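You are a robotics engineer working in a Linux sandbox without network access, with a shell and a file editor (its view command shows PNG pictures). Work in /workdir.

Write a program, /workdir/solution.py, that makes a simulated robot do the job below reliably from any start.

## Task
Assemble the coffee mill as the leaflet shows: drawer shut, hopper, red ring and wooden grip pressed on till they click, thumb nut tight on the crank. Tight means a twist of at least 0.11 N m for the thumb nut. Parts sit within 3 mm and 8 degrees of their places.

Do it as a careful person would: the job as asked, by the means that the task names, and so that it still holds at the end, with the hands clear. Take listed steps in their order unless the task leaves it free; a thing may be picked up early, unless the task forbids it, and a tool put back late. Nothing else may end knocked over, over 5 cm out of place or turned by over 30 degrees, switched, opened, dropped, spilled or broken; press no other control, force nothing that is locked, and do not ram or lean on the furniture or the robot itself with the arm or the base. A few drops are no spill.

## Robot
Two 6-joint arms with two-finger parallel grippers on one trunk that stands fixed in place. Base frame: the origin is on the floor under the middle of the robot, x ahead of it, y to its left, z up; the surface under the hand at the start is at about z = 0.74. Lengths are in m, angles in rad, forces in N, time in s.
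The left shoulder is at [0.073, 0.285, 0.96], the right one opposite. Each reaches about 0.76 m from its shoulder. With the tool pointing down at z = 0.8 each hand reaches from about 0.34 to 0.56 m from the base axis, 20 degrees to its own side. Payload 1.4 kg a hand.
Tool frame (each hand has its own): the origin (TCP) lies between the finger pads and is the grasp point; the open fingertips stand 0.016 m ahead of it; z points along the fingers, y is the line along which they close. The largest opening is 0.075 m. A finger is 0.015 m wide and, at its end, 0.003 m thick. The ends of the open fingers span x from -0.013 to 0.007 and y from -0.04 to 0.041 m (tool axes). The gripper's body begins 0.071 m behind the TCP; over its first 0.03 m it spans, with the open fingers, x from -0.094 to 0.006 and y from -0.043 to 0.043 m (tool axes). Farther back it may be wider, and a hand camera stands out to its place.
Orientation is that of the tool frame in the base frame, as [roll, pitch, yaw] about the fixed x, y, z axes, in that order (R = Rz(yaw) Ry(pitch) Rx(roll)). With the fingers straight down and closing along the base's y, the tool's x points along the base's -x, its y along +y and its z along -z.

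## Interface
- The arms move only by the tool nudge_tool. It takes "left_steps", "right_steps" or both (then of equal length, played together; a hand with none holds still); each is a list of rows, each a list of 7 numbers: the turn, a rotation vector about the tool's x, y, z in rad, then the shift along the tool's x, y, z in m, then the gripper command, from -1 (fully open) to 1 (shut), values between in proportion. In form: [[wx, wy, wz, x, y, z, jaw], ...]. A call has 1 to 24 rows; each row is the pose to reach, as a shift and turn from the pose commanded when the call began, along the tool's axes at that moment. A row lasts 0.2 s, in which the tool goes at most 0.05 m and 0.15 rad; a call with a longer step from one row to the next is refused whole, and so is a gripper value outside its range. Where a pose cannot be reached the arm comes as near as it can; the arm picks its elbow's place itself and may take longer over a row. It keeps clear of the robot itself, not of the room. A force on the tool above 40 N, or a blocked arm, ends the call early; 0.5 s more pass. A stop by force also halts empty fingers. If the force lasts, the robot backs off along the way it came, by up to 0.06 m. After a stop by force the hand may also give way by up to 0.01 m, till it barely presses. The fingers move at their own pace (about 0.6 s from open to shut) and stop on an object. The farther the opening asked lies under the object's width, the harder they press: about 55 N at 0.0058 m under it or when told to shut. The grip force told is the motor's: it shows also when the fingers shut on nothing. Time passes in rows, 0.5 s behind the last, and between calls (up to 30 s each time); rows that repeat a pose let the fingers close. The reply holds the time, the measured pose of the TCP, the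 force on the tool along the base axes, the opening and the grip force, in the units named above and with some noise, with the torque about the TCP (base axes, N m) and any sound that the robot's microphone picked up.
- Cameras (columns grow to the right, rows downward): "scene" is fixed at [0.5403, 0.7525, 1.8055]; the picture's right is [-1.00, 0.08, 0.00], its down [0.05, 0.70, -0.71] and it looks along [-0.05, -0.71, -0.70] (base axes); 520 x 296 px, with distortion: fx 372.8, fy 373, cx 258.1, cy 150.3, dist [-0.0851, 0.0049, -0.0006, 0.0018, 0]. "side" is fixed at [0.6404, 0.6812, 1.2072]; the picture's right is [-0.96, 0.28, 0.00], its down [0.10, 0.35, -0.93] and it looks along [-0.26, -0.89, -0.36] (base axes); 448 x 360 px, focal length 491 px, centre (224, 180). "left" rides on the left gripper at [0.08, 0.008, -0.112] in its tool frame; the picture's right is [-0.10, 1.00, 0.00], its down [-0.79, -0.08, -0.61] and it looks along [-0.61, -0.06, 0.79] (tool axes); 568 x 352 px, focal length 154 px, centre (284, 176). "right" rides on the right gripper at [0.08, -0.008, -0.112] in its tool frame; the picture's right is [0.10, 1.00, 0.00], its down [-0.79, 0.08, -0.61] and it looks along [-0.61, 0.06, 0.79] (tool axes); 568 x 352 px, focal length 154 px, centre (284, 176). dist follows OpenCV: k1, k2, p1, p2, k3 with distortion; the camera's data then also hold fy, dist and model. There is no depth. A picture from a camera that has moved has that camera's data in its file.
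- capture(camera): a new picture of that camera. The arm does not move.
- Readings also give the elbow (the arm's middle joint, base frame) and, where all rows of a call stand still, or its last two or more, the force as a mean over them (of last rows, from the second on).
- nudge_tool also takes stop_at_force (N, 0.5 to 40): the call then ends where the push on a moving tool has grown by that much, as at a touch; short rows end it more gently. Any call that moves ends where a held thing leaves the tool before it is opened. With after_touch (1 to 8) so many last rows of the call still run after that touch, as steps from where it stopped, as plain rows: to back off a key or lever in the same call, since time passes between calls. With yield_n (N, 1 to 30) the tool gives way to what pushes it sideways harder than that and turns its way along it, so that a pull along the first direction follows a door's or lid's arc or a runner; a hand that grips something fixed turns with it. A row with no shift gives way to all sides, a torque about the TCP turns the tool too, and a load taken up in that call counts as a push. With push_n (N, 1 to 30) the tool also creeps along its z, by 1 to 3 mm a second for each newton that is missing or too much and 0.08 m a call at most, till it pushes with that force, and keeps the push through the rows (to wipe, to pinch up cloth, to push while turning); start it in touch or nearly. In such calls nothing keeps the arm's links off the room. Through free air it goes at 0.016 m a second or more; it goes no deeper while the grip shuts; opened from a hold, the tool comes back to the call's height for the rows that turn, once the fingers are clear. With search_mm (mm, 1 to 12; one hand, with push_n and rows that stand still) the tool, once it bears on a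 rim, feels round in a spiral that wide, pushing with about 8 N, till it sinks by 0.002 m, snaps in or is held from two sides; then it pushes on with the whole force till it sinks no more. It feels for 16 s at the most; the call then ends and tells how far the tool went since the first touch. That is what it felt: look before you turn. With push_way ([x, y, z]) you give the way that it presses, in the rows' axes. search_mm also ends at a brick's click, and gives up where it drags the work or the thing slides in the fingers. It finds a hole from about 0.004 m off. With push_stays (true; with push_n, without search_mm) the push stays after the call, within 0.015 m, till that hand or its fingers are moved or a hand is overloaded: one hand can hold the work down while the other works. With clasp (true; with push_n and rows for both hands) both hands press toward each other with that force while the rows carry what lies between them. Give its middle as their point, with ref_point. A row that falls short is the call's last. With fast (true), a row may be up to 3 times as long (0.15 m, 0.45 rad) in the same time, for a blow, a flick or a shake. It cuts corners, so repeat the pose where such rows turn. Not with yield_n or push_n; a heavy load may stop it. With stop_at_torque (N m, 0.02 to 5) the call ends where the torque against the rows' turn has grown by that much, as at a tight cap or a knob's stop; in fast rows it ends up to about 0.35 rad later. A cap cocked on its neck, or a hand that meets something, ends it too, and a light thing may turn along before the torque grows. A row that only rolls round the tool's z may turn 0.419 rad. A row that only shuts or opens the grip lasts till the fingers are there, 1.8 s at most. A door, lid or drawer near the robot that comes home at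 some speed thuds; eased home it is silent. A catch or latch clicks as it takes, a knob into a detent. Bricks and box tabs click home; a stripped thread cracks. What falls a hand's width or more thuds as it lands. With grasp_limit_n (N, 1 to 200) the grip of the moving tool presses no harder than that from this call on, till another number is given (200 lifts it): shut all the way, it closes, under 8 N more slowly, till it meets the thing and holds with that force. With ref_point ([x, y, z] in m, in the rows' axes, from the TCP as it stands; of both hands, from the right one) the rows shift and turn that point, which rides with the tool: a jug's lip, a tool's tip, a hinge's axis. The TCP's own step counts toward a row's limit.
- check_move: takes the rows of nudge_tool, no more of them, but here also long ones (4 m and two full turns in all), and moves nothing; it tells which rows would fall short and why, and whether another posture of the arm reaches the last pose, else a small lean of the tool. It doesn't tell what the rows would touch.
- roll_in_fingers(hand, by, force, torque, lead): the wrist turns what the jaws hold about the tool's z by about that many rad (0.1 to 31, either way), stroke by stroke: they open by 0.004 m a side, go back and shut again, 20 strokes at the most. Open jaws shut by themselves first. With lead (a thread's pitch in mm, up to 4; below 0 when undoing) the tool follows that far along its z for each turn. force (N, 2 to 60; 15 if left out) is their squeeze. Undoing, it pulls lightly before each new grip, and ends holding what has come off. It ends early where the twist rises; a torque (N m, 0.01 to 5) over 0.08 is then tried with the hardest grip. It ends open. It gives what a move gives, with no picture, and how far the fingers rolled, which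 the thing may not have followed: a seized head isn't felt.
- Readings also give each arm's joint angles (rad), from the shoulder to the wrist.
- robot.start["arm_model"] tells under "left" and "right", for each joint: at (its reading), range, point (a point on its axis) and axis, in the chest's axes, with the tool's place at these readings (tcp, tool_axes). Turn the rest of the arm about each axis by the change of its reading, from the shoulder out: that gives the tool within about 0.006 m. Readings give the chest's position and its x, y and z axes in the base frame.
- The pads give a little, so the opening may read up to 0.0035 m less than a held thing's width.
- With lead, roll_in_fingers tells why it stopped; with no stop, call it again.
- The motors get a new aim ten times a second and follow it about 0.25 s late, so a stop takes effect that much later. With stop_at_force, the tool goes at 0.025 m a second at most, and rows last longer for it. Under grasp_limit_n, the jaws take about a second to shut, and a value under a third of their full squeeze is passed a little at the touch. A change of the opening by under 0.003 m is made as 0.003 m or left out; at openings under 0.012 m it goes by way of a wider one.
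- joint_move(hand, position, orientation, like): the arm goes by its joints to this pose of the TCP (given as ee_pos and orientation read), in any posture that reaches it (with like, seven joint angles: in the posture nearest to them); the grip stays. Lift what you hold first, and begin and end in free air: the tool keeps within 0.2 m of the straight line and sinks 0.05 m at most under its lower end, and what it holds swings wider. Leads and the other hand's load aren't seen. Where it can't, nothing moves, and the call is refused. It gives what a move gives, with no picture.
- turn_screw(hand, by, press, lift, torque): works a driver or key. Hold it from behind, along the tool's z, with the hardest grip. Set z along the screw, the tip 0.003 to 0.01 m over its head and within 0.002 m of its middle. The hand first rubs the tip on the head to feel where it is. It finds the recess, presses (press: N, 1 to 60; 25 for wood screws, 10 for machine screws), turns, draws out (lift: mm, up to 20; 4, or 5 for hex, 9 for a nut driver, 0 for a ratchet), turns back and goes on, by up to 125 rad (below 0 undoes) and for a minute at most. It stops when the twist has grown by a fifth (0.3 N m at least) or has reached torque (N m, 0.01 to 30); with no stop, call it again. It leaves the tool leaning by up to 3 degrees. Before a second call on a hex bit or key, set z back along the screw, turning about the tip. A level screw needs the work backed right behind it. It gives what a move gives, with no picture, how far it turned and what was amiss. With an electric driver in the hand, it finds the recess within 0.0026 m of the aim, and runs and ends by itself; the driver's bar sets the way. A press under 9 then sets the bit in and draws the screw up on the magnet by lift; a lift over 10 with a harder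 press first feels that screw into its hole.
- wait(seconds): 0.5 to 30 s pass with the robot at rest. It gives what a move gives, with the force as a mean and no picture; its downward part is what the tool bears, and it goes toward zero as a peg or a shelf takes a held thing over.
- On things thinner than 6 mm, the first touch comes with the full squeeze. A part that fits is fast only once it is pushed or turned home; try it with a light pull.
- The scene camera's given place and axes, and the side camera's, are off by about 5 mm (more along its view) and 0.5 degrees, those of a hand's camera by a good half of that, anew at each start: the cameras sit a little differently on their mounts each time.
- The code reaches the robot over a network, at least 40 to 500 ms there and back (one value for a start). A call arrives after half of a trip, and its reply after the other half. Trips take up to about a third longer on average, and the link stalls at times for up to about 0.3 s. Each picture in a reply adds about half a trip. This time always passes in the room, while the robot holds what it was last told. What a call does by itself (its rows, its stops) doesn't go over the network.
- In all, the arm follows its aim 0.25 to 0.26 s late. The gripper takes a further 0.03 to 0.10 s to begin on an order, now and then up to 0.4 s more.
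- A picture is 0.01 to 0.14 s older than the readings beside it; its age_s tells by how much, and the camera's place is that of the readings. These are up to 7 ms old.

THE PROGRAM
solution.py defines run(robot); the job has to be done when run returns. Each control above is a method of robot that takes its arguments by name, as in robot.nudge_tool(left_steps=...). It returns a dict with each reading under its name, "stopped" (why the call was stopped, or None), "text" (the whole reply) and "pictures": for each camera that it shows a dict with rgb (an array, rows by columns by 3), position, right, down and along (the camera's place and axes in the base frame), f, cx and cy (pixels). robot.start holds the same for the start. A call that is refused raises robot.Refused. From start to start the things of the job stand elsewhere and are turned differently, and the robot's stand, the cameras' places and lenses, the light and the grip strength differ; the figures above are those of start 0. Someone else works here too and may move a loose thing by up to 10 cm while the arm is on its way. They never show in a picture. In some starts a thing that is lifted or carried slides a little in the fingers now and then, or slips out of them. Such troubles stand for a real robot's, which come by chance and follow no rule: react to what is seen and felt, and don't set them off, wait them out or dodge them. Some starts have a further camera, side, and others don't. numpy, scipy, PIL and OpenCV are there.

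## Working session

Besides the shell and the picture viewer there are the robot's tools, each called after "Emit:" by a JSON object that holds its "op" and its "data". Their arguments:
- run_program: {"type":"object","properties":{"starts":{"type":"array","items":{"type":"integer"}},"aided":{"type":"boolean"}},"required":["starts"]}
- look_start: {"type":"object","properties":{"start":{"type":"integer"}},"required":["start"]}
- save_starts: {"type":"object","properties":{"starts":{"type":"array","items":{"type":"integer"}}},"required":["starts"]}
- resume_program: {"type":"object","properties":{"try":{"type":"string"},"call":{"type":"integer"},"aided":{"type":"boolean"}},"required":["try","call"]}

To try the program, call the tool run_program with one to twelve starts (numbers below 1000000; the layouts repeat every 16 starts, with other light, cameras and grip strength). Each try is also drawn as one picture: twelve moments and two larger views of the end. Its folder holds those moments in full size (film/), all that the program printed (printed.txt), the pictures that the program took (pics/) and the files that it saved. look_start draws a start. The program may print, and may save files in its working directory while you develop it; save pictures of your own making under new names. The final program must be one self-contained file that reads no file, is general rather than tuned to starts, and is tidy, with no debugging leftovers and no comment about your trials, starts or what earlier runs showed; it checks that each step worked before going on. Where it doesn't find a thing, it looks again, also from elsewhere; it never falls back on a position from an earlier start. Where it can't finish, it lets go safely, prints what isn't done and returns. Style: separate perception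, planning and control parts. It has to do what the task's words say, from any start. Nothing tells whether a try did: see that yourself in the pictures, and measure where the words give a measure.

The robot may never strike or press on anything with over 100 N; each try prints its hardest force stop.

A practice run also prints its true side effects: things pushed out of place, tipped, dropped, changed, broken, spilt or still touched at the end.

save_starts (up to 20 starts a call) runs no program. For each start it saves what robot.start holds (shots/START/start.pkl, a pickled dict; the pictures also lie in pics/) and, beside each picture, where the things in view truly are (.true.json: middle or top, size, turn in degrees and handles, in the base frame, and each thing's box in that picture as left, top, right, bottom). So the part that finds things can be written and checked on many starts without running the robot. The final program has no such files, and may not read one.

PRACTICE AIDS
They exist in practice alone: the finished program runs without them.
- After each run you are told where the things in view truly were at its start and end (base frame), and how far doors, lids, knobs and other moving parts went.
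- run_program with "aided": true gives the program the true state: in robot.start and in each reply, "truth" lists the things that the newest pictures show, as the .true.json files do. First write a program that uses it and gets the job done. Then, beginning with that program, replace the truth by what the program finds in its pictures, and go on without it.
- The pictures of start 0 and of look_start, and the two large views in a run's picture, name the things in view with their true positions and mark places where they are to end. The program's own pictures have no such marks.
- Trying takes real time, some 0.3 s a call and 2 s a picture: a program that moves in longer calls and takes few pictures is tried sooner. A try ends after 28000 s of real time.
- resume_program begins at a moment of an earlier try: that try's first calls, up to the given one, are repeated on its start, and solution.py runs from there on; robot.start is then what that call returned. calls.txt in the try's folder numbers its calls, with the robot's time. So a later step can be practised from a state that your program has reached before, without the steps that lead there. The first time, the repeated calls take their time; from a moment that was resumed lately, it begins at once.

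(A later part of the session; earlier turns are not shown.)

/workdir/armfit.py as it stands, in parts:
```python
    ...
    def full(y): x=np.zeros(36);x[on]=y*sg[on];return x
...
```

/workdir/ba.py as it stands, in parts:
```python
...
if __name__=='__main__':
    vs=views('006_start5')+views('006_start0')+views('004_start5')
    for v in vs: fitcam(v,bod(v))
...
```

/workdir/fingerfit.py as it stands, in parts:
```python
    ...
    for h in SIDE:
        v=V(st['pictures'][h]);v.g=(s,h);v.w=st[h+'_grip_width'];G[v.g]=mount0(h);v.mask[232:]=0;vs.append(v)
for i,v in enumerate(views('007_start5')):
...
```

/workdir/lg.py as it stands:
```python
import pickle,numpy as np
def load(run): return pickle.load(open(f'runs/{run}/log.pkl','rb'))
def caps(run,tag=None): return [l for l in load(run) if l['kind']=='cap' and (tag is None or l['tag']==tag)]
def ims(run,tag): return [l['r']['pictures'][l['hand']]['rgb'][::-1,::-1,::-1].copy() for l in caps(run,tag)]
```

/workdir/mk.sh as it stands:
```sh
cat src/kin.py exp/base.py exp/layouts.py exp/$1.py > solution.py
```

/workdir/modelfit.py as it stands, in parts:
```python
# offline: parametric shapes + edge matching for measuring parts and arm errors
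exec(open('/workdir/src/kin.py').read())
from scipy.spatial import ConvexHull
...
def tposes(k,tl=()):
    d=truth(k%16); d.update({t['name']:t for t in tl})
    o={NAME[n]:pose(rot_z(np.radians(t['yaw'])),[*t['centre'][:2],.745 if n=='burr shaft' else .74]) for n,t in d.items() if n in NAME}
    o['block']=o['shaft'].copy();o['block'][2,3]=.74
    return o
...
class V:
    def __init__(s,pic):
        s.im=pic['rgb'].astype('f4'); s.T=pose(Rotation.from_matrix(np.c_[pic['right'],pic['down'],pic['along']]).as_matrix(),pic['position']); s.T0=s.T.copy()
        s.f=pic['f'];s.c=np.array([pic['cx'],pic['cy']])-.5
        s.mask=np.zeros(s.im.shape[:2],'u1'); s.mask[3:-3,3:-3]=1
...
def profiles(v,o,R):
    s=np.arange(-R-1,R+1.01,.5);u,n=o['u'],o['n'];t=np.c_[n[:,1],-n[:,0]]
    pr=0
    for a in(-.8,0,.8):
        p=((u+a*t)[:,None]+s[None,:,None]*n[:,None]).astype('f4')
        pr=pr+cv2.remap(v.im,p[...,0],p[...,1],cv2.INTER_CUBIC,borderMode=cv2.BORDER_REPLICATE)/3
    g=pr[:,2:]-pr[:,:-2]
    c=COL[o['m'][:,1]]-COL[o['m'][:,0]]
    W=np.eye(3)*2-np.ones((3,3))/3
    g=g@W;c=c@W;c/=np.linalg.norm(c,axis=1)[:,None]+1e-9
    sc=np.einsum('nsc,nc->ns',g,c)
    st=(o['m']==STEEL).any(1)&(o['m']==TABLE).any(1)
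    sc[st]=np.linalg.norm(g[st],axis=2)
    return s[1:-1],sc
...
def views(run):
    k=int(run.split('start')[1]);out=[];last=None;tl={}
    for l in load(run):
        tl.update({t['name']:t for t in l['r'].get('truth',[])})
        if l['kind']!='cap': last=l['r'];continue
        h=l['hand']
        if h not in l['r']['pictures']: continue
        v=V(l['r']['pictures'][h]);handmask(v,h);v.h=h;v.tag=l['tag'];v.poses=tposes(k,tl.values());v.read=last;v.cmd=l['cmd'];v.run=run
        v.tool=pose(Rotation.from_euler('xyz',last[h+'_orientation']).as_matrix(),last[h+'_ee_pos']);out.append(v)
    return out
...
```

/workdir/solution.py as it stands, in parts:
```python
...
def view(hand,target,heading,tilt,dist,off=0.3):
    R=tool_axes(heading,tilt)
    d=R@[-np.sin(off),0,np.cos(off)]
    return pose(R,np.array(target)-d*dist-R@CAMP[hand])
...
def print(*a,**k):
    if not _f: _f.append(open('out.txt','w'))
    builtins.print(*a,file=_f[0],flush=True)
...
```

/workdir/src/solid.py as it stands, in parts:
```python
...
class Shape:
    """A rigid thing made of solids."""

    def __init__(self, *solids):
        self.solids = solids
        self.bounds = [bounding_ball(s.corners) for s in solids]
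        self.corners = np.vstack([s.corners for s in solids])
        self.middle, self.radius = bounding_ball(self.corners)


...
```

View /workdir/v/a.png

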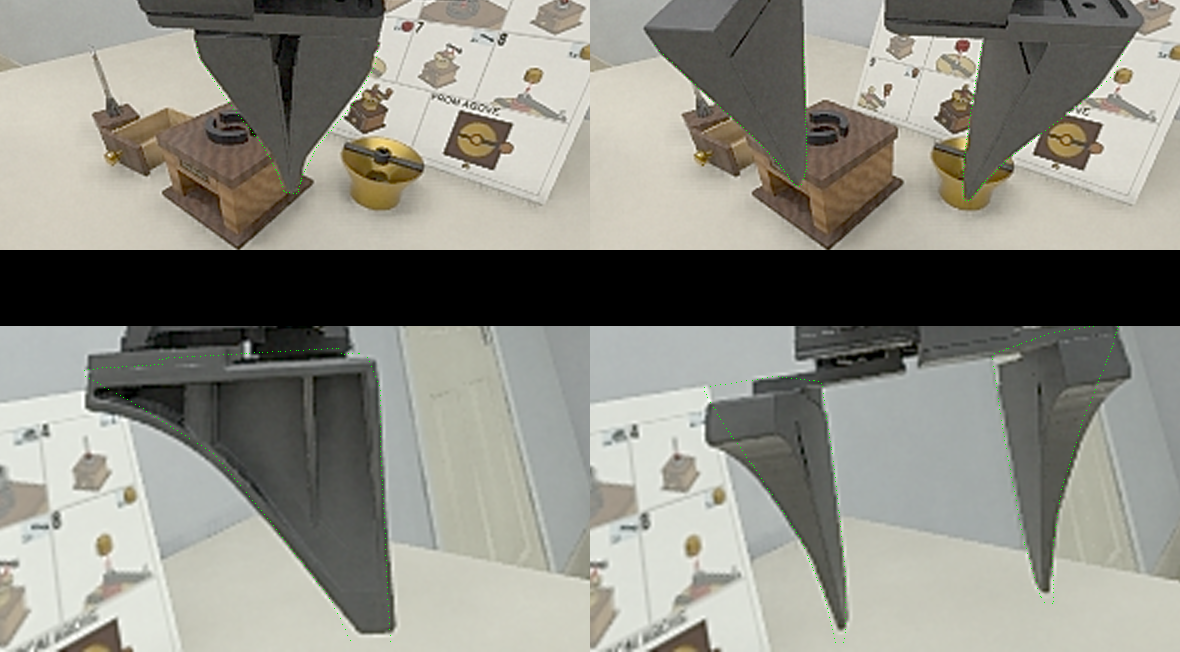

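```bash
cd /workdir; mkdir -p old; cp src/kin.py src/solid.py old/; sed -i 's#/workdir/src/#/workdir/old/#' modelfit.py; sed -i 's#src/kin.py#old/kin.py#' mk.sh; rm src/*
cat > src/a_geometry.py <<'E'
"""Assembles the coffee mill in the leaflet's order.

Drawer, ring burr, burr shaft, hopper, red ring, crank, thumb nut, wooden grip.

Geometry    poses, the arms' kinematics, solids and the shapes of the parts
Perception  finds the parts by colour, follows them by their outlines, calibrates the arms
Planning    grasps, places, viewpoints and paths that are in reach and touch nothing
Control     moves the soft arms exactly and presses with a known force
Assembly    the steps of the job, each with its check
"""
import itertools
from collections import namedtuple

import cv2
import numpy as np
from scipy.spatial import ConvexHull
from scipy.spatial.transform import Rotation

# ======================================================================================
# Geometry: poses
# ======================================================================================

MM, DEG = 0.001, np.pi / 180
UP = np.array([0.0, 0.0, 1.0])
TABLE_Z = 0.74


def rot_axis(axis, angle):
    angle = np.asarray(angle, float)
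    i, j = (axis + 1) % 3, (axis + 2) % 3
    R = np.zeros(angle.shape + (3, 3))
    R[..., axis, axis] = 1
    R[..., i, i] = R[..., j, j] = np.cos(angle)
    R[..., j, i] = np.sin(angle)
    R[..., i, j] = -R[..., j, i]
    return R


def rot_x(angle):
    return rot_axis(0, angle)


def rot_y(angle):
    return rot_axis(1, angle)


def rot_z(angle):
    return rot_axis(2, angle)


def rot_exp(w):
    return cv2.Rodrigues(np.array(w, float))[0]


def rot_log(R):
    return Rotation.from_matrix(R).as_rotvec()


def pose(R=None, p=(0, 0, 0)):
    """One 4 x 4 pose, or a stack of them."""
    R, p = np.eye(3) if R is None else R, np.asarray(p, float)
    T = np.zeros(np.broadcast_shapes(R.shape[:-2], p.shape[:-1]) + (4, 4))
    T[..., :3, :3], T[..., :3, 3], T[..., 3, 3] = R, p, 1
    return T


def shift(p):
    return pose(None, p)


def inv(T):
    R = np.swapaxes(T[..., :3, :3], -1, -2)
    return pose(R, -(R @ T[..., :3, 3:])[..., 0])


def apply(T, points):
    """Points moved by a pose; a stack of poses gives a stack of point sets."""
    if T.ndim == 2:
        return np.asarray(points) @ T[:3, :3].T + T[:3, 3]
    return points @ np.swapaxes(T[..., :3, :3], -1, -2) + T[..., None, :3, 3]


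def twisted(T, step):
    """The pose shifted by step[:3] and turned about its own origin by step[3:]."""
    return pose(rot_exp(step[3:]) @ T[:3, :3], T[:3, 3] + step[:3])


def difference(T, start):
    """The step with which `twisted` brings `start` to `T`."""
    return np.r_[T[:3, 3] - start[:3, 3], rot_log(T[:3, :3] @ start[:3, :3].T)]


def norm(v):
    return np.sqrt((np.asarray(v) ** 2).sum(-1))


def unit(v):
    return v / (norm(v)[..., None] + 1e-12)


def wrap(angle, period=2 * np.pi):
    return (angle + period / 2) % period - period / 2


def yaw_of(T):
    return np.arctan2(T[..., 1, 0], T[..., 0, 0])


def lean_of(T):
    return np.arccos(np.clip(T[..., 2, 2], -1, 1))


def grid(*axes):
    """All combinations of the values, one flat array for each axis."""
    return [a.ravel() for a in np.meshgrid(*axes, indexing="ij")]


# ======================================================================================
# Geometry: the arms
# ======================================================================================

HANDS = ("left", "right")
OTHER = {"left": "right", "right": "left"}
SIDE = {"left": -1.0, "right": 1.0}
ARM_BASE = {"left": np.array([0.06, 0.3, 0.96]), "right": np.array([0.06, -0.3, 0.96])}
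SHOULDER, UPPER_ARM, FOREARM, WRIST = 0.02, 0.264, 0.25224, 0.074
FOREARM_BEND = 0.24017
WRIST_TO_TCP = np.array([0.044, 0.0, 0.1663])
TOOL_AT_ZERO = np.array([[0.0, 0, 1], [0, 1, 0], [-1, 0, 0]])
JOINT_LOW = np.array([-1.9, -0.9, FOREARM_BEND + 0.06, -1.536, 0.2, -2.059])
JOINT_HIGH = np.array([1.9, 2.059, 2.8, 1.536, 2.94, 2.059])
FULL_OPENING = 0.075


def chain(hand, q):
    """Shoulder, elbow and wrist places, and the tool pose, for one or many joint vectors."""
    s, q = SIDE[hand], np.moveaxis(q, -1, 0)
    turn, slope = rot_z(s * q[0]), q[1] + q[2] - np.pi / 2
    shoulder = ARM_BASE[hand] + SHOULDER * turn[..., 0]
    elbow = shoulder + UPPER_ARM * (turn @ rot_y(q[1]))[..., 2]
    wrist = pose(turn @ rot_y(slope + q[3]), elbow + FOREARM * (turn @ rot_y(slope - FOREARM_BEND))[..., 0])
    R = rot_z(-s * (q[4] - np.pi / 2)) @ rot_x(s * q[5]) @ TOOL_AT_ZERO
    return shoulder, elbow, wrist, wrist @ pose(R, R @ WRIST_TO_TCP + [WRIST, 0, 0])


def forward(hand, q):
    return chain(hand, q)[3]


def inverse(hand, T):
    """Joint angles for one or many tool poses; a pose too far away gives a straight elbow."""
    s = SIDE[hand]
    w = T[..., :3, 3] - T[..., :3, :3] @ WRIST_TO_TCP - ARM_BASE[hand]
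    turn = np.arctan2(w[..., 1], w[..., 0])
    M = rot_z(-turn) @ T[..., :3, :3] @ TOOL_AT_ZERO.T
    pitch = np.arctan2(-M[..., 2, 0], M[..., 0, 0])
    swing = np.arcsin(np.clip(M[..., 1, 0], -1, 1))
    roll = np.arctan2(-M[..., 1, 2], M[..., 1, 1])
    r, z = norm(w[..., :2]) - SHOULDER - WRIST * np.cos(pitch), w[..., 2] + WRIST * np.sin(pitch)
    bend = np.arccos(np.clip((r * r + z * z - UPPER_ARM ** 2 - FOREARM ** 2) / (2 * UPPER_ARM * FOREARM), -1, 1))
    lift = np.arctan2(r, z) - np.arctan2(FOREARM * np.sin(bend), UPPER_ARM + FOREARM * np.cos(bend))
    elbow = bend + FOREARM_BEND
    return np.stack([s * turn, lift, elbow, pitch - lift - elbow + np.pi / 2, np.pi / 2 - s * swing, s * roll], -1)


def joint_room(q):
    """How far the joints are from the nearest end of their ranges."""
    return np.minimum(q - JOINT_LOW, JOINT_HIGH - q).min(-1)


def jacobian(hand, q):
    T = forward(hand, q + 1e-6 * np.eye(7, 6, -1))
    return np.c_[T[1:, :3, 3] - T[0, :3, 3], rot_log(T[1:, :3, :3] @ T[0, :3, :3].T)].T * 1e6


def tool_axes(heading, tilt):
    """Fingers that lean from straight down toward `heading` and close level."""
    return rot_z(heading) @ rot_y(np.pi / 2 - np.asarray(tilt)) @ TOOL_AT_ZERO


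def bearing(hand, point):
    to = np.asarray(point)[..., :2] - ARM_BASE[hand][:2]
    return np.arctan2(to[..., 1], to[..., 0])


# ======================================================================================
# Geometry: solids (given in mm)
# ======================================================================================

TABLE, WALNUT, CHERRY, BEECH, IRON, STEEL, BRASS, RED, FINGER, ROBOT = range(10)
EDGE_STEP = 1.5 * MM


def spaced(length):
    count = max(1, int(round(length / EDGE_STEP)))
    return (np.arange(count) + 0.5) / count


def bounding_ball(points):
    middle = (points.min(0) + points.max(0)) / 2
    return middle, norm(points - middle).max() + MM


class Hull:
    """The convex solid round some corners; `bevel` is the radius of its rounded edges."""

    def __init__(self, corners, material, bevel=0.0):
        self.material, self.bevel, self.round = material, bevel * MM, False
        self.corners = v = np.asarray(corners, float) * MM
        hull = ConvexHull(v)
        faces = hull.equations
        self.planes = faces[np.unique(faces.round(6) + 0.0, axis=0, return_index=True)[1]]
        rows = []
        for f, near in enumerate(hull.neighbors):
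            for g in near[(near > f) & (faces[near, :3] @ faces[f, :3] < 0.99999)]:
                a, b = v[np.intersect1d(hull.simplices[f], hull.simplices[g])]
                rows += [(a + (b - a) * s, unit(b - a), faces[f, :3], faces[g, :3]) for s in spaced(norm(b - a))]
        self.ridges = np.array(rows).transpose(1, 0, 2)

    def edges(self, eye):
        """Points of the edges that face the eye, their tangents, and their shift by the bevel."""
        p, t, n1, n2 = self.ridges
        a, b = ((eye - p) * n1).sum(1) > 0, ((eye - p) * n2).sum(1) > 0
        out = unit(np.cross(t, eye - p))
        reach = (out * (n1 + n2)).sum(1)
        inset = -self.bevel * out * ((reach - np.sign(reach)) * (a != b))[:, None]
        return p[a | b], t[a | b], inset[a | b]

    def cast(self, eye, rays):
        slope = self.planes[:, :3] @ rays.T
        slope[slope == 0] = 1e-12
        t = -(self.planes[:, :3] @ eye + self.planes[:, 3])[:, None] / slope
        near, far = np.where(slope < 0, t, -np.inf).max(0), np.where(slope > 0, t, np.inf).min(0)
        return np.where((near < far) & (near > 0), near, np.inf)


class Lathe:
    """A turned solid: a counter-clockwise profile of (radius, height), with a slot along x if asked."""

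    def __init__(self, profile, material, at=(0, 0, 0), axes=None, slot=0.0):
        self.material, self.slot, self.round = material, slot * MM / 2, axes is None
        self.place = pose(axes, np.array(at) * MM)
        a = np.asarray(profile, float) * MM
        b = np.roll(a, -1, 0)
        rings = [(r * np.cos(w), r * np.sin(w), z, -np.sin(w), np.cos(w), 0)
                 for r, z in a[a[:, 0] > 0] for w in 2 * np.pi * spaced(2 * np.pi * r)]
        self.rings = np.array(rings)
        self.flanks = np.array([[*(p + (q - p) * s), *unit(q - p)]
                                for p, q in zip(a, b) if q[1] > p[1] for s in spaced(1.5 * norm(q - p))])
        bands = np.c_[a, b][(a[:, 0] > 0) | (b[:, 0] > 0)]
        level = bands[:, 1] == bands[:, 3]
        self.discs, self.cones = bands[level].T[..., None], bands[~level].T[..., None]
        self.corners = apply(self.place, [(r * np.cos(w), r * np.sin(w), z)
                                          for r, z in a for w in np.arange(12 if r else 1) * np.pi / 6])

    def edges(self, eye):
        e = (eye - self.place[:3, 3]) @ self.place[:3, :3]
        r, z, dr, dz = np.tile(self.flanks, (2, 1)).T
        cosine = (r + (e[2] - z) * dr / dz) / (norm(e[:2]) + 1e-9)
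        angle = np.arctan2(e[1], e[0]) + np.repeat([1, -1], len(self.flanks)) * np.arccos(np.clip(cosine, -1, 1))
        c, s = np.cos(angle), np.sin(angle)
        rows = np.vstack([self.rings, np.c_[r * c, r * s, z, dr * c, dr * s, dz][np.abs(cosine) < 1]])
        rows = rows[np.abs(rows[:, 1]) >= self.slot]
        return apply(self.place, rows[:, :3]), rows[:, 3:] @ self.place[:3, :3].T, np.zeros((len(rows), 3))

    def cast(self, eye, rays):
        e, d = (eye - self.place[:3, 3]) @ self.place[:3, :3], rays @ self.place[:3, :3]
        flat, cross, off = d[:, 0] ** 2 + d[:, 1] ** 2, d[:, :2] @ e[:2], e[:2] @ e[:2]
        with np.errstate(divide="ignore", invalid="ignore"):
            r0, z0, r1, _ = self.discs
            t = (z0 - e[2]) / d[:, 2]
            square = off + t * (2 * cross + t * flat)
            hits = [np.where((square - r0 ** 2) * (square - r1 ** 2) <= 0, t, -1)]
            r0, z0, r1, z1 = self.cones
            taper = (r1 - r0) / (z1 - z0)
            at_eye, rate = r0 + taper * (e[2] - z0), taper * d[:, 2]
            a, b = flat - rate ** 2, cross - at_eye * rate
            root = np.sqrt(b * b - a * (off - at_eye ** 2))
            for t in ((-b - root) / a, (-b + root) / a):
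                z = e[2] + t * d[:, 2]
                hits.append(np.where((z - z0) * (z - z1) <= 0, t, -1))
        t = np.vstack(hits)
        return np.where((t > 0) & (np.abs(e[1] + t * d[:, 1]) >= self.slot), t, np.inf).min(0)


def block(x, y, z, material, bevel=0.0):
    """A cuboid between the given ends; a single number stands for plus and minus that."""
    ends = [e if isinstance(e, tuple) else (-e, e) for e in (x, y, z)]
    return Hull(list(itertools.product(*ends)), material, bevel)


def drum(radius, z, material, at=(0, 0, 0), axes=None):
    return Lathe([(0, z[0]), (radius, z[0]), (radius, z[1]), (0, z[1])], material, at, axes)


class Shape:
    """A rigid thing made of solids."""

    def __init__(self, *solids):
        self.solids = solids
        self.balls = [bounding_ball(s.corners) for s in solids]
        self.corners = np.vstack([s.corners for s in solids])
        self.middle, self.radius = bounding_ball(self.corners)
        self.centres = np.array([ball[0] for ball in self.balls])
        self.halves = np.array([np.ptp(s.corners, axis=0) / 2 for s in solids])
        self.rounding = self.halves[:, 0] * [s.round for s in solids]


def cast(bodies, eye, rays):
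    """For unit rays from the eye: distance, material and list index of the nearest body."""
    depth = np.full(len(rays), np.inf)
    material, owner = np.full(len(rays), TABLE), np.full(len(rays), -1)
    for k, (shape, T, *_) in enumerate(bodies):
        to = apply(T, shape.middle) - eye
        near = np.flatnonzero(to @ to - np.maximum(rays @ to, 0) ** 2 < shape.radius ** 2)
        if not len(near):
            continue
        e, d = (eye - T[:3, 3]) @ T[:3, :3], rays[near] @ T[:3, :3]
        for solid, (middle, radius) in zip(shape.solids, shape.balls):
            to = middle - e
            some = np.flatnonzero(to @ to - (d @ to) ** 2 < radius ** 2)
            if len(some):
                t = solid.cast(e, d[some])
                hit = t < depth[near[some]]
                index = near[some[hit]]
                depth[index], material[index], owner[index] = t[hit], solid.material, k
    return depth, material, owner


E
cat > src/b_shapes.py <<'E'
# ======================================================================================
# Geometry: the things and the hands (origin in the middle of the foot, z up)
# ======================================================================================

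CRANK_HUB, CRANK_PIN = -34.2, 35.8
SHAPES = {
    "box": Shape(
        block(63.6, 63.6, (0.5, 10.5), WALNUT, 2),
        block((-54, -33.7), 54, (10.5, 72), CHERRY, 0.5),
        block((33.7, 54), 54, (10.5, 72), CHERRY, 0.5),
        block(33.7, 54, (51, 72), CHERRY),
        block(33.7, (45, 54), (10.5, 51), CHERRY),
        block(33.7, (-53.7, 45), (10.5, 51), WALNUT),
        block(58, 58, (72, 84.5), WALNUT, 2),
        Lathe([(20, 84.5), (27.4, 84.5), (27.4, 96), (20, 96)], IRON, slot=11)),
    "drawer": Shape(
        block(32, (-33.6, 59.5), (0.5, 39), BEECH, 0.5),
        block(39, (-41, -33.6), (0.5, 45), WALNUT, 1),
        Lathe([(0, -59.5), (7.6, -59.5), (8.8, -58), (8.8, -52), (2.8, -49), (2.8, -41), (0, -41)],
              BRASS, (0, 0, 24.5), rot_x(-np.pi / 2))),
    "burr": Shape(
        Lathe([(13.7, 0.5), (18.8, 0.5), (18.8, 20), (13.7, 20)], STEEL),
        Lathe([(13.2, 0.5), (13.7, 0.5), (13.7, 19.9)], IRON),
        block((-26, -18), 3.9, (0.5, 9), STEEL),
        block((18, 26), 3.9, (0.5, 9), STEEL)),
    "shaft": Shape(
        drum(4, (0, 19.5), STEEL),
        Lathe([(0, 19.5), (12.5, 19.5), (5, 46), (0, 46)], IRON),
        drum(4, (46, 99.4), STEEL),
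        block(2.8, 2.8, (99.4, 110), STEEL),
        Lathe([(0, 110), (2.5, 110), (2.5, 122.3), (1.5, 123.5), (0, 123.5)], STEEL)),
    "stand": Shape(block(28, 28, (0.5, 23), WALNUT, 2)),
    "hopper": Shape(
        Lathe([(0, 0.5), (30.7, 0.5), (30.4, 21.5), (45.6, 51), (42, 52.2), (14, 24), (0, 24)], BRASS),
        block(44.6, 4.7, (52, 56.2), IRON),
        drum(8.7, (48, 61), IRON)),
    "ring": Shape(Lathe([(4.3, 0.3), (14.5, 0.3), (14.5, 13.3), (4.3, 13.3)], RED)),
    "crank": Shape(
        drum(9.3, (0.3, 10.5), IRON, (CRANK_HUB, 0, 0)),
        drum(8, (0.3, 10.7), IRON, (CRANK_PIN, 0, 0)),
        block((CRANK_HUB, CRANK_PIN), 5.7, (4, 9.7), IRON),
        drum(3, (10.7, 24), STEEL, (CRANK_PIN, 0, 0))),
    "nut": Shape(Lathe([(0, 0.3), (11.7, 0.3), (11.7, 12.4), (10.4, 16.5), (5, 18.5), (0, 19)], BRASS)),
    "grip": Shape(Lathe([(0, 0.3), (10.8, 0.3), (10.8, 15.5), (14.9, 24.5), (13.9, 31), (6, 35.3), (0, 36)], CHERRY)),
}

# Cross-sections of a finger: z, then x of its front and back, then y of its inside and outside.
FINGER_SECTIONS = [(16, 5.5, -3, 0, 3), (0, 5.5, -12, -0.7, 5.8), (-20, 6.4, -26.5, -0.5, 10.6),
                   (-42, 7, -46, 0.8, 19.7), (-58, 7.8, -76, 2.7, 24), (-68, 5.5, -92, 3, 24)]


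def finger_shape(side):
    rims = [[(x, side * y, z) for x in (front, back) for y in ys] for z, front, back, *ys in FINGER_SECTIONS]
    return Shape(*[Hull(a + b, FINGER) for a, b in zip(rims, rims[1:-1])],
                 block((-93, 7), (side * 3, side * 24), (-70, -57), ROBOT))


FINGERS = {side: finger_shape(side) for side in (-1, 1)}
PALM = Shape(block((-96, 2), 46, (-94, -66), ROBOT), drum(33, (-200, -94), ROBOT, (-44, 0, 0)),
             block((-92, -70), 20, (-115, -94), ROBOT))
HAND_CAMERA = Shape(block((-15, 85), 14, (-134, -122), ROBOT), block((80, 109), 22, (-143, -114), ROBOT))
WRIST_MOTORS = Shape(block((-35, 108), 40, (-35, 90), ROBOT))
LIMB = Shape(drum(45, (-40, 295), ROBOT))
TRUNK = Shape(block((-160, 150), 430, (800, 900), ROBOT))


E
cat > src/c_tracking.py <<'E'
# ======================================================================================
# Perception: pictures and outlines
# ======================================================================================

Body = namedtuple("Body", "shape pose frame")
Outline = namedtuple("Outline", "points pixels normals owners inside outside")

# Colours of the materials as parts of the table's colour.
TINT = np.array([[1, 1, 1], [.40, .31, .29], [.62, .43, .27], [.75, .62, .42], [.22, .23, .26],
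                 [.70, .72, .78], [.62, .48, .14], [.85, .28, .28], [.25, .25, .26], [.25, .25, .26]])
STRESS_HUE = 2 * np.eye(3) - 1 / 3


def stated_pose(picture):
    axes = np.c_[picture["right"], picture["down"], picture["along"]]
    return pose(Rotation.from_matrix(axes).as_matrix(), picture["position"])


class View:
    """One picture with its lens; `pose` is the best estimate of where the camera was."""

    def __init__(self, camera, picture):
        self.camera = camera
        self.image = picture["rgb"].astype(np.float32)
        self.size = np.array(self.image.shape[1::-1])
        self.focal = np.array([picture["f"], picture.get("fy", picture["f"])])
        self.centre = np.array([picture["cx"], picture["cy"]]) - 0.5
        self.lens = picture.get("dist")
        self.stated = self.pose = stated_pose(picture)

    def bend(self, xy):
        """The lens's distortion of points on the unit plane."""
        k1, k2, p1, p2, k3 = self.lens
        x, y = xy[..., 0], xy[..., 1]
        rr = np.minimum(x * x + y * y, 1.5 * ((self.size / 2 / self.focal) ** 2).sum())
        skew = np.stack([2 * p1 * x * y + p2 * (rr + 2 * x * x), p1 * (rr + 2 * y * y) + 2 * p2 * x * y], -1)
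        return xy * (rr * (k1 + rr * (k2 + rr * k3)))[..., None] + np.clip(skew, -0.05, 0.05)

    def local(self, points):
        return (points - self.pose[:3, 3]) @ self.pose[:3, :3]

    def project(self, points):
        q = self.local(points)
        xy = np.where(q[..., 2:] > 0.015, q[..., :2] / np.maximum(q[..., 2:], 0.015), 50.0)
        if self.lens is not None:
            xy = xy + self.bend(xy)
        return xy * self.focal + self.centre

    def rays(self, pixels):
        xy = seen = (pixels - self.centre) / self.focal
        for _ in range(0 if self.lens is None else 5):
            xy = seen - self.bend(xy)
        return unit(np.c_[xy, np.ones(len(xy))] @ self.pose[:3, :3].T)

    def covers(self, pixels, border=3):
        return ((pixels >= border) & (pixels <= self.size - 1 - border)).all(-1)

    def slopes(self, line):
        """How far each outline point moves along its normal (px) with a twist of the scene."""
        q, n = self.local(line.points), line.normals * self.focal
        g = (np.c_[n, -(n * q[:, :2]).sum(1) / q[:, 2]] / q[:, 2:]) @ self.pose[:3, :3].T
        return np.c_[g, np.cross(line.points, g)]


def outline(view, bodies, wanted):
    """Where the bodies with the indices `wanted` should show a change of material."""
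    eye, found = view.pose[:3, 3], [np.zeros((0, 10))]
    for k in wanted:
        shape, T, _ = bodies[k]
        if view.covers(view.project(apply(T, shape.corners))).any():
            p, t, inset = map(np.vstack, zip(*[s.edges(apply(inv(T), eye)) for s in shape.solids]))
            found.append(np.c_[apply(T, p), t @ T[:3, :3].T, inset @ T[:3, :3].T, np.full(len(p), k)])
    rows = np.vstack(found)
    rows = rows[view.covers(view.project(rows[:, :3]))]
    rows = rows[cast(bodies, eye, unit(rows[:, :3] - eye))[0] > norm(rows[:, :3] - eye) - 0.7 * MM]
    pixels = view.project(rows[:, :3])
    normals = unit(view.project(rows[:, :3] + 1e-4 * rows[:, 3:6]) - pixels)[:, ::-1] * [-1, 1]
    across = np.vstack([pixels + s * normals for s in (-1.8, -0.15, 0.15, 1.8)])
    depth, material, _ = (a.reshape(4, -1) for a in cast(bodies, eye, view.rays(across)))
    keep = np.flatnonzero((material[1] != material[2]) & (material[0] == material[1]) & (material[2] == material[3]))
    keep = keep[np.unique((pixels[keep] // 2) @ [1, 1000], return_index=True)[1]]
    flip = (depth[1] > depth[2])[keep]
    points = rows[keep, :3] + rows[keep, 6:9]
    near, far = np.where(flip, material[2:0:-1, keep], material[1:3, keep])
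    return Outline(points, view.project(points), normals[keep] * np.where(flip, -1, 1)[:, None],
                   rows[keep, 9].astype(int), near, far)


def find_edges(view, line, reach):
    """For each outline point: how far along its normal (px) the picture shows that edge, and how clearly."""
    steps = np.arange(-np.ceil(reach.max()) - 1, np.ceil(reach.max()) + 1.1, 0.5)
    profile = 0
    for aside in (-0.8, 0, 0.8):
        at = line.pixels + aside * line.normals[:, ::-1] * [1, -1]
        at = (at[:, None] + steps[:, None] * line.normals[:, None]).astype(np.float32)
        profile = profile + cv2.remap(view.image, at, None, cv2.INTER_CUBIC, borderMode=cv2.BORDER_REPLICATE) / 3
    change = (profile[:, 2:] - profile[:, :-2]) @ STRESS_HUE
    score = np.einsum("nsc,nc->ns", change, unit((TINT[line.outside] - TINT[line.inside]) @ STRESS_HUE))
    either_way = (line.outside == ROBOT) | ((line.inside == STEEL) & (line.outside == TABLE))
    score[either_way] = norm(change[either_way])
    steps, mid = steps[2:-2], score[:, 1:-1]
    peaks = np.where((mid >= score[:, 2:]) & (mid > score[:, :-2]) & (np.abs(steps) <= reach[:, None]), mid, 0)
    best = (peaks * np.exp(-(steps / reach[:, None]) ** 2)).argmax(1)
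    rows = np.arange(len(best))
    before, top, after = score[rows, best], peaks[rows, best], score[rows, best + 2]
    offset = steps[best] + 0.25 * (before - after) / np.minimum(before - 2 * top + after, -1e-6)
    clear = top > 5
    return np.where(clear, offset, 0), np.where(clear, top ** 2 / (top ** 2 + 20 ** 2), 0)


# ======================================================================================
# Perception: one Kalman filter for the arms' errors, the cameras and the things
# ======================================================================================

def spread(xy, z, lean, yaw):
    """Standard deviations of a pose, from mm and degrees."""
    return np.array([xy * MM, xy * MM, z * MM, lean * DEG, lean * DEG, yaw * DEG])


PLAY = spread(0.7, 0.6, 0.17, 0.17)
EDGE_NOISE, EDGE_BIAS = 0.5, np.array([0.12, 0.12, 0.25])
WELL_SEEN, FEW_POINTS = 0.5, 14


def carried(R, origin):
    """Turns steps along and about the axes R, at `origin`, into twists about the base's origin."""
    x, y, z = origin
    return np.block([[R, np.array([[0, -z, y], [z, 0, -x], [-y, x, 0]]) @ R], [np.zeros((3, 3)), R]])


class Frame:
    """An uncertain pose that rides on a parent frame, or on the room."""
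    size = 6

    def __init__(self, name, parent, value):
        self.name, self.parent, self.value = name, parent, value
        self.slot = None

    def parent_pose(self):
        return np.eye(4) if self.parent is None else self.parent.pose

    @property
    def pose(self):
        return self.parent_pose() @ self.value

    def correct(self, step):
        self.value = twisted(self.value, step)

    def effect(self):
        return carried(self.parent_pose()[:3, :3], self.pose[:3, 3])


class Linkage(Frame):
    """An arm's tool pose: the read joint angles, their unknown offsets, and their sag under weight."""
    size = 10

    def __init__(self, hand, parent):
        super().__init__(hand, parent, np.array([0, 0, 0, 0, 0, 0, 0.005, 0.005, 0.05, 0.1]))
        self.q = np.zeros(6)

    def error_terms(self, q):
        shoulder, elbow, wrist, tool = chain(self.name, q)
        out, finger = rot_z(SIDE[self.name] * q[0])[:, 0], tool[:3, 2]
        at_wrist = (WRIST * wrist[:3, 0] + 0.07 * finger) @ out
        at_elbow = at_wrist + 1.6 * (wrist[:3, 3] - elbow) @ out
        at_shoulder = at_elbow + 2.8 * (elbow - shoulder) @ out
        sideways = 0.07 * SIDE[self.name] * np.cross(finger, UP) @ wrist[:3, 2]
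        return np.c_[np.eye(6), np.eye(6, 4, -1) * [at_shoulder, at_elbow, at_wrist, sideways]]

    def mounting(self):
        return self.parent.pose @ shift(-ARM_BASE[self.name])

    def true_joints(self, q):
        return q + self.error_terms(q) @ self.value

    @property
    def pose(self):
        return self.mounting() @ forward(self.name, self.true_joints(self.q))

    def correct(self, step):
        self.value = self.value + step

    def effect(self):
        steps = jacobian(self.name, self.true_joints(self.q)) @ self.error_terms(self.q)
        return carried(self.parent.pose[:3, :3], self.pose[:3, 3]) @ steps


def read_pose(reply, hand):
    return pose(Rotation.from_euler("xyz", reply[hand + "_orientation"]).as_matrix(), reply[hand + "_ee_pos"])


def limb_pose(start, end):
    z = unit(end - start)
    y = unit(np.cross(z, [0.01, 0.02, 1]))
    return pose(np.c_[np.cross(y, z), y, z], start)


class World:
    """What is believed about the arms and the things, and how surely."""

    def __init__(self, start):
        self.frames, self.cov = [], np.zeros((0, 0))
        self.links, self.tools, self.cameras, self.mounts, self.opening = {}, {}, {}, {}, {}
        for hand in HANDS:
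            base = self.add(Frame("base", None, pose(rot_y(-0.015), ARM_BASE[hand])), spread(7, 5, 0.6, 0.2))
            self.links[hand] = self.add(Linkage(hand, base), [.015, .025, .025, .05, .04, .04, .01, .015, .06, .08])
            self.tools[hand] = self.add(Frame(hand, self.links[hand], np.eye(4)), PLAY)
            self.mounts[hand] = inv(read_pose(start, hand)) @ stated_pose(start["pictures"][hand])
            self.cameras[hand] = self.add(Frame("camera", self.tools[hand], self.mounts[hand]), spread(3, 3, .3, .3))
        for name, picture in start["pictures"].items():
            if name not in HANDS:
                self.cameras[name] = self.add(Frame("camera", None, stated_pose(picture)), spread(7, 7, 0.5, 0.5))
        self.things = {name: self.add(Frame(name, None, np.eye(4)), np.ones(6)) for name in SHAPES}
        self.known = set()
        self.take_readings(start)

    def add(self, frame, sigma):
        frame.slot = slice(len(self.cov), len(self.cov) + frame.size)
        self.frames.append(frame)
        self.cov = np.pad(self.cov, (0, frame.size))
        self.cov[frame.slot, frame.slot] = np.diag(np.square(sigma))
        return frame

    def pose(self, name):
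        return self.things[name].pose

    def tool(self, hand):
        return self.tools[hand].pose

    def put(self, name, T, sigma, parent=None):
        """Believe anew that a thing is at T, riding on `parent`; sigma is along the parent's axes."""
        frame = self.things[name]
        frame.parent = parent
        frame.value = inv(frame.parent_pose()) @ T
        self.cov[frame.slot] = self.cov[:, frame.slot] = 0
        self.known.add(name)
        self.loosen(name, sigma)

    def loosen(self, name, sigma):
        slot = self.things[name].slot
        self.cov[slot, slot] += np.diag(np.square(sigma) + 1e-12)

    def take_readings(self, reply):
        for hand in HANDS:
            self.move_joints(hand, inverse(hand, read_pose(reply, hand)))
            self.opening[hand] = reply[hand + "_grip_width"]

    def move_joints(self, hand, q):
        """The small error that the arm's model leaves over fades as the posture changes."""
        link, play = self.links[hand], self.tools[hand]
        way = np.abs(q - link.q).max()
        kept = np.exp(-way / 0.4 - min(way / 0.06, 0.06))
        link.q = q
        play.value = twisted(np.eye(4), kept * difference(play.value, np.eye(4)))
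        self.cov[play.slot] *= kept
        self.cov[:, play.slot] *= kept
        self.cov[play.slot, play.slot] += (1 - kept ** 2) * np.diag(PLAY ** 2)

    def joints_for(self, hand, T):
        """The joint readings at which the tool truly is at T (one pose or a stack of near ones)."""
        link = self.links[hand]
        q = inverse(hand, inv(link.mounting()) @ T @ inv(self.tools[hand].value))
        return q - link.error_terms(np.median(q.reshape(-1, 6), axis=0)) @ link.value

    def limbs(self, hand, q):
        """Where shoulder, elbow, wrist and tool truly are for a stack of joint readings."""
        link = self.links[hand]
        shoulder, elbow, wrist, tool = chain(hand, q + link.error_terms(np.median(q, axis=0)) @ link.value)
        M = link.mounting()
        return apply(M, shoulder), apply(M, elbow), M @ wrist, M @ tool

    def robot_bodies(self, camera):
        """The robot as a camera sees it; only a hand's own fingers are followed."""
        bodies = [Body(TRUNK, np.eye(4), None)]
        for hand in HANDS:
            tool, own = self.tool(hand), hand == camera
            bodies += [Body(shape, tool @ shift([0, side * self.opening[hand] / 2, 0]), self.tools[hand] if own else None)
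                       for side, shape in FINGERS.items()]
            bodies.append(Body(PALM, tool, None))
            if not own:
                shoulder, elbow, wrist, _ = (a[0] for a in self.limbs(hand, self.links[hand].q[None]))
                bodies += [Body(HAND_CAMERA, tool, None), Body(WRIST_MOTORS, wrist, None),
                           Body(LIMB, limb_pose(shoulder, elbow), None), Body(LIMB, limb_pose(elbow, wrist[:3, 3]), None)]
        return bodies

    def thing_bodies(self, without=()):
        return [Body(SHAPES[name], self.pose(name), self.things[name])
                for name in SHAPES if name in self.known and name not in without]

    def motion(self, frame):
        """The twist of a frame for a step in each of the filter's unknowns."""
        S = np.zeros((6, len(self.cov)))
        while frame is not None:
            S[:, frame.slot] = frame.effect()
            frame = frame.parent
        return S

    def save(self):
        return [(f.parent, f.value) for f in self.frames], self.cov.copy(), set(self.known)

    def restore(self, saved):
        for frame, (parent, value) in zip(self.frames, saved[0]):
            frame.parent, frame.value = parent, value
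        self.cov, self.known = saved[1].copy(), set(saved[2])

    def sightings(self, view, names, narrowing):
        """The edges that one picture shows near the outlines, for each followed frame."""
        view.pose = self.cameras[view.camera].pose
        bodies = self.thing_bodies() + self.robot_bodies(view.camera)
        line = outline(view, bodies, [k for k, b in enumerate(bodies) if b.frame and b.frame.name in names])
        line = Outline(*(a[line.inside != ROBOT] for a in line))
        slopes, camera = view.slopes(line), self.motion(self.cameras[view.camera])
        groups, reach = [], np.full(len(slopes), 2.0)
        for frame in dict.fromkeys(bodies[k].frame for k in line.owners):
            own = np.isin(line.owners, [k for k, b in enumerate(bodies) if b.frame is frame])
            if own.sum() >= 5:
                S = self.motion(frame) - camera
                doubt = np.sqrt(((slopes[own] @ (S @ self.cov @ S.T)) * slopes[own]).sum(1))
                reach[own] = np.maximum(np.minimum(2.5 * doubt, 16) * narrowing, 2)
                groups.append((frame.name, own, S))
        if not groups:
            return []
        offset, clarity = find_edges(view, line, reach)
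        return [Sighting(name, S, np.c_[slopes[own], line.normals[own], np.ones(own.sum())],
                         offset[own], clarity[own], reach[own], (line.inside[own] != STEEL) + 0.25)
                for name, own, S in groups]

    def fit(self, views, names):
        """Corrects the belief by the outlines of `names`; tells for each how much of it was seen in place."""
        prior, total = np.linalg.inv(self.cov), np.zeros(len(self.cov))
        for round_ in range(9):
            seen = [s for view in views for s in self.sightings(view, names, 0.65 ** round_)]
            step = np.zeros(len(total))
            for strictness in (1, 2, 3, 3):
                H, b = prior.copy(), -prior @ total
                for sighting in seen:
                    own_H, own_b = sighting.equations(step, strictness)
                    H, b = H + own_H, b + own_b
                step = np.linalg.solve(H, b)
            for frame in self.frames:
                frame.correct(step[frame.slot])
            total += step
            if all(s.reach.max() <= 2 and np.abs(s.moved(step)).mean() < 0.25 for s in seen):
                break
        cov = np.linalg.inv(H)
        self.cov = (cov + cov.T) / 2
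        counts = {}
        for sighting in seen:
            counts[sighting.name] = counts.get(sighting.name, 0) + sighting.count(step)
        return {name: hits / points for name, (hits, points) in counts.items() if points >= FEW_POINTS}

    def follow(self, views):
        """Fits all known things; those that aren't where they were are left out of the correction."""
        names, saved, matches = self.known | set(HANDS), self.save(), {}
        while True:
            matches.update(self.fit(views, names))
            missing = {name for name in names if matches.get(name, 1) < WELL_SEEN}
            if not missing:
                return matches
            names -= missing
            self.restore(saved)


class Sighting(namedtuple("Sighting", "name motion slopes offset clarity reach weight")):
    """The edges found for one frame in one picture. They share a small unknown shift and swelling."""

    def moved(self, step):
        return self.slopes[:, :6] @ (self.motion @ step)

    def equations(self, step, strictness):
        miss = (self.offset - self.moved(step)) * strictness / (self.reach + 0.5)
        weighted = self.slopes.T * (self.clarity / (1 + miss ** 2) ** 2 / (EDGE_NOISE * self.reach / 2) ** 2)
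        H, b = weighted @ self.slopes, weighted @ self.offset
        shared = H[:6, 6:] @ np.linalg.inv(H[6:, 6:] + np.diag(EDGE_BIAS ** -2))
        return self.motion.T @ (H[:6, :6] - shared @ H[6:, :6]) @ self.motion, self.motion.T @ (b[:6] - shared @ b[6:])

    def count(self, step):
        hit = (np.abs(self.offset - self.moved(step)) < 1) & (self.clarity > 0.15)
        return np.array([self.weight[hit].sum(), self.weight.sum()])


E
python3 - <<'E'
import glob,time
t=time.time()
for f in sorted(glob.glob('/workdir/src/*.py')): exec(open(f).read())
print(time.time()-t)
import pickle,modelfit
from lg import load
np.set_printoptions(precision=2,suppress=True,linewidth=200)
st=pickle.load(open('shots/0/start.pkl','rb'))
w=World(st);TP=modelfit.tposes(0);TP['stand']=TP.pop('block')
for n,T in TP.items(): w.put(n,T,spread(3,.1,.05,2))
t=time.time()
print({k:round(float(v),2) for k,v in w.follow([View(c,p) for c,p in st['pictures'].items()]).items()},time.time()-t)
i=0
for l in load('006_start0'):
    if l['kind']!='cap': w.take_readings(l['r']);continue
    t=time.time();b=w.tool('right');m=w.follow([View(c,p) for c,p in l['r']['pictures'].items()]);i+=1
    if i%3==1: print(' '.join('%s %.2f'%x for x in m.items()),'%.2fs'%(time.time()-t),difference(w.tool('right'),b)*1e3)
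for n in TP: print(n,difference(w.pose(n),TP[n])*1e3)
E
```

```text
0.34459996223449707
{'ring': 0.97, 'grip': 0.95, 'nut': 1.0, 'hopper': 0.97, 'drawer': 1.0, 'box': 0.93, 'crank': 1.0, 'shaft': 0.87, 'stand': 1.0, 'burr': 0.99, 'right': 0.88, 'left': 0.92} 0.5735342502593994
crank 1.00 hopper 0.70 grip 1.00 ring 0.87 box 0.89 nut 0.97 right 0.87 drawer 1.00 0.13s [ 2.07 -3.39  2.81  1.26  7.69 -4.14]
hopper 0.96 crank 0.97 right 0.81 box 0.96 drawer 0.79 shaft 1.00 0.09s [ 0.58  1.54 -0.9   0.96 -2.14  0.91]
ring 0.88 right 0.94 0.04s [ 0.55 -1.14 -1.   -1.02 -1.36  0.34]
grip 1.00 ring 0.81 right 0.95 0.05s [-0.29 -1.26  0.33  1.61  1.51 -3.86]
grip 1.00 ring 1.00 right 0.94 0.04s [ 0.75  0.74 -0.68  3.91 -0.29  0.56]
grip 0.70 ring 0.82 right 0.94 0.05s [ 0.63  0.11  0.51  3.7   0.68 -0.21]
box 0.13 drawer 0.86 stand 1.00 shaft 0.70 right 0.89 0.11s [-0.8   0.68  0.16  3.17 -3.17  5.48]
box 0.15 drawer 0.90 stand 1.00 shaft 0.94 right 0.70 0.12s [-1.05  1.17 -0.43 -0.55 -4.45  3.62]
drawer 0.91 box 0.07 stand 0.98 shaft 0.96 right 0.81 0.10s [-0.3   1.25 -0.02  0.63 -2.94  1.52]
crank 0.99 nut 1.00 hopper 0.94 right 0.94 box 0.03 0.15s [ 0.06 -0.19  0.    0.48  2.81 -1.34]
crank 0.98 drawer 1.00 box 0.13 right 0.86 stand 1.00 shaft 0.94 0.13s [-0.6   0.91  0.29 -0.13 -4.35  0.64]
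box [ 0.81  0.69  0.16 -0.18 -0.16  3.74]
drawer [-0.4   0.01 -0.15  0.98  0.77 -8.87]
burr [ 1.44  1.79  0.07  0.02 -0.    5.49]
shaft [ 0.49  0.4  -0.01  0.67  0.3  21.45]
crank [-1.34  0.32 -0.02  0.29  0.47  2.3 ]
hopper [-0.79 -0.52 -0.24 -0.88 -0.64 -0.67]
ring [-1.22 -0.76  0.14 -0.19 -0.04 -0.01]
nut [-0.41 -0.43 -0.05  0.    0.15  0.01]
grip [-0.78 -0.97  0.09  0.23 -0.26 -0.04]
stand [ 0.49  0.48  0.02 -0.06 -0.34 -7.23]
```

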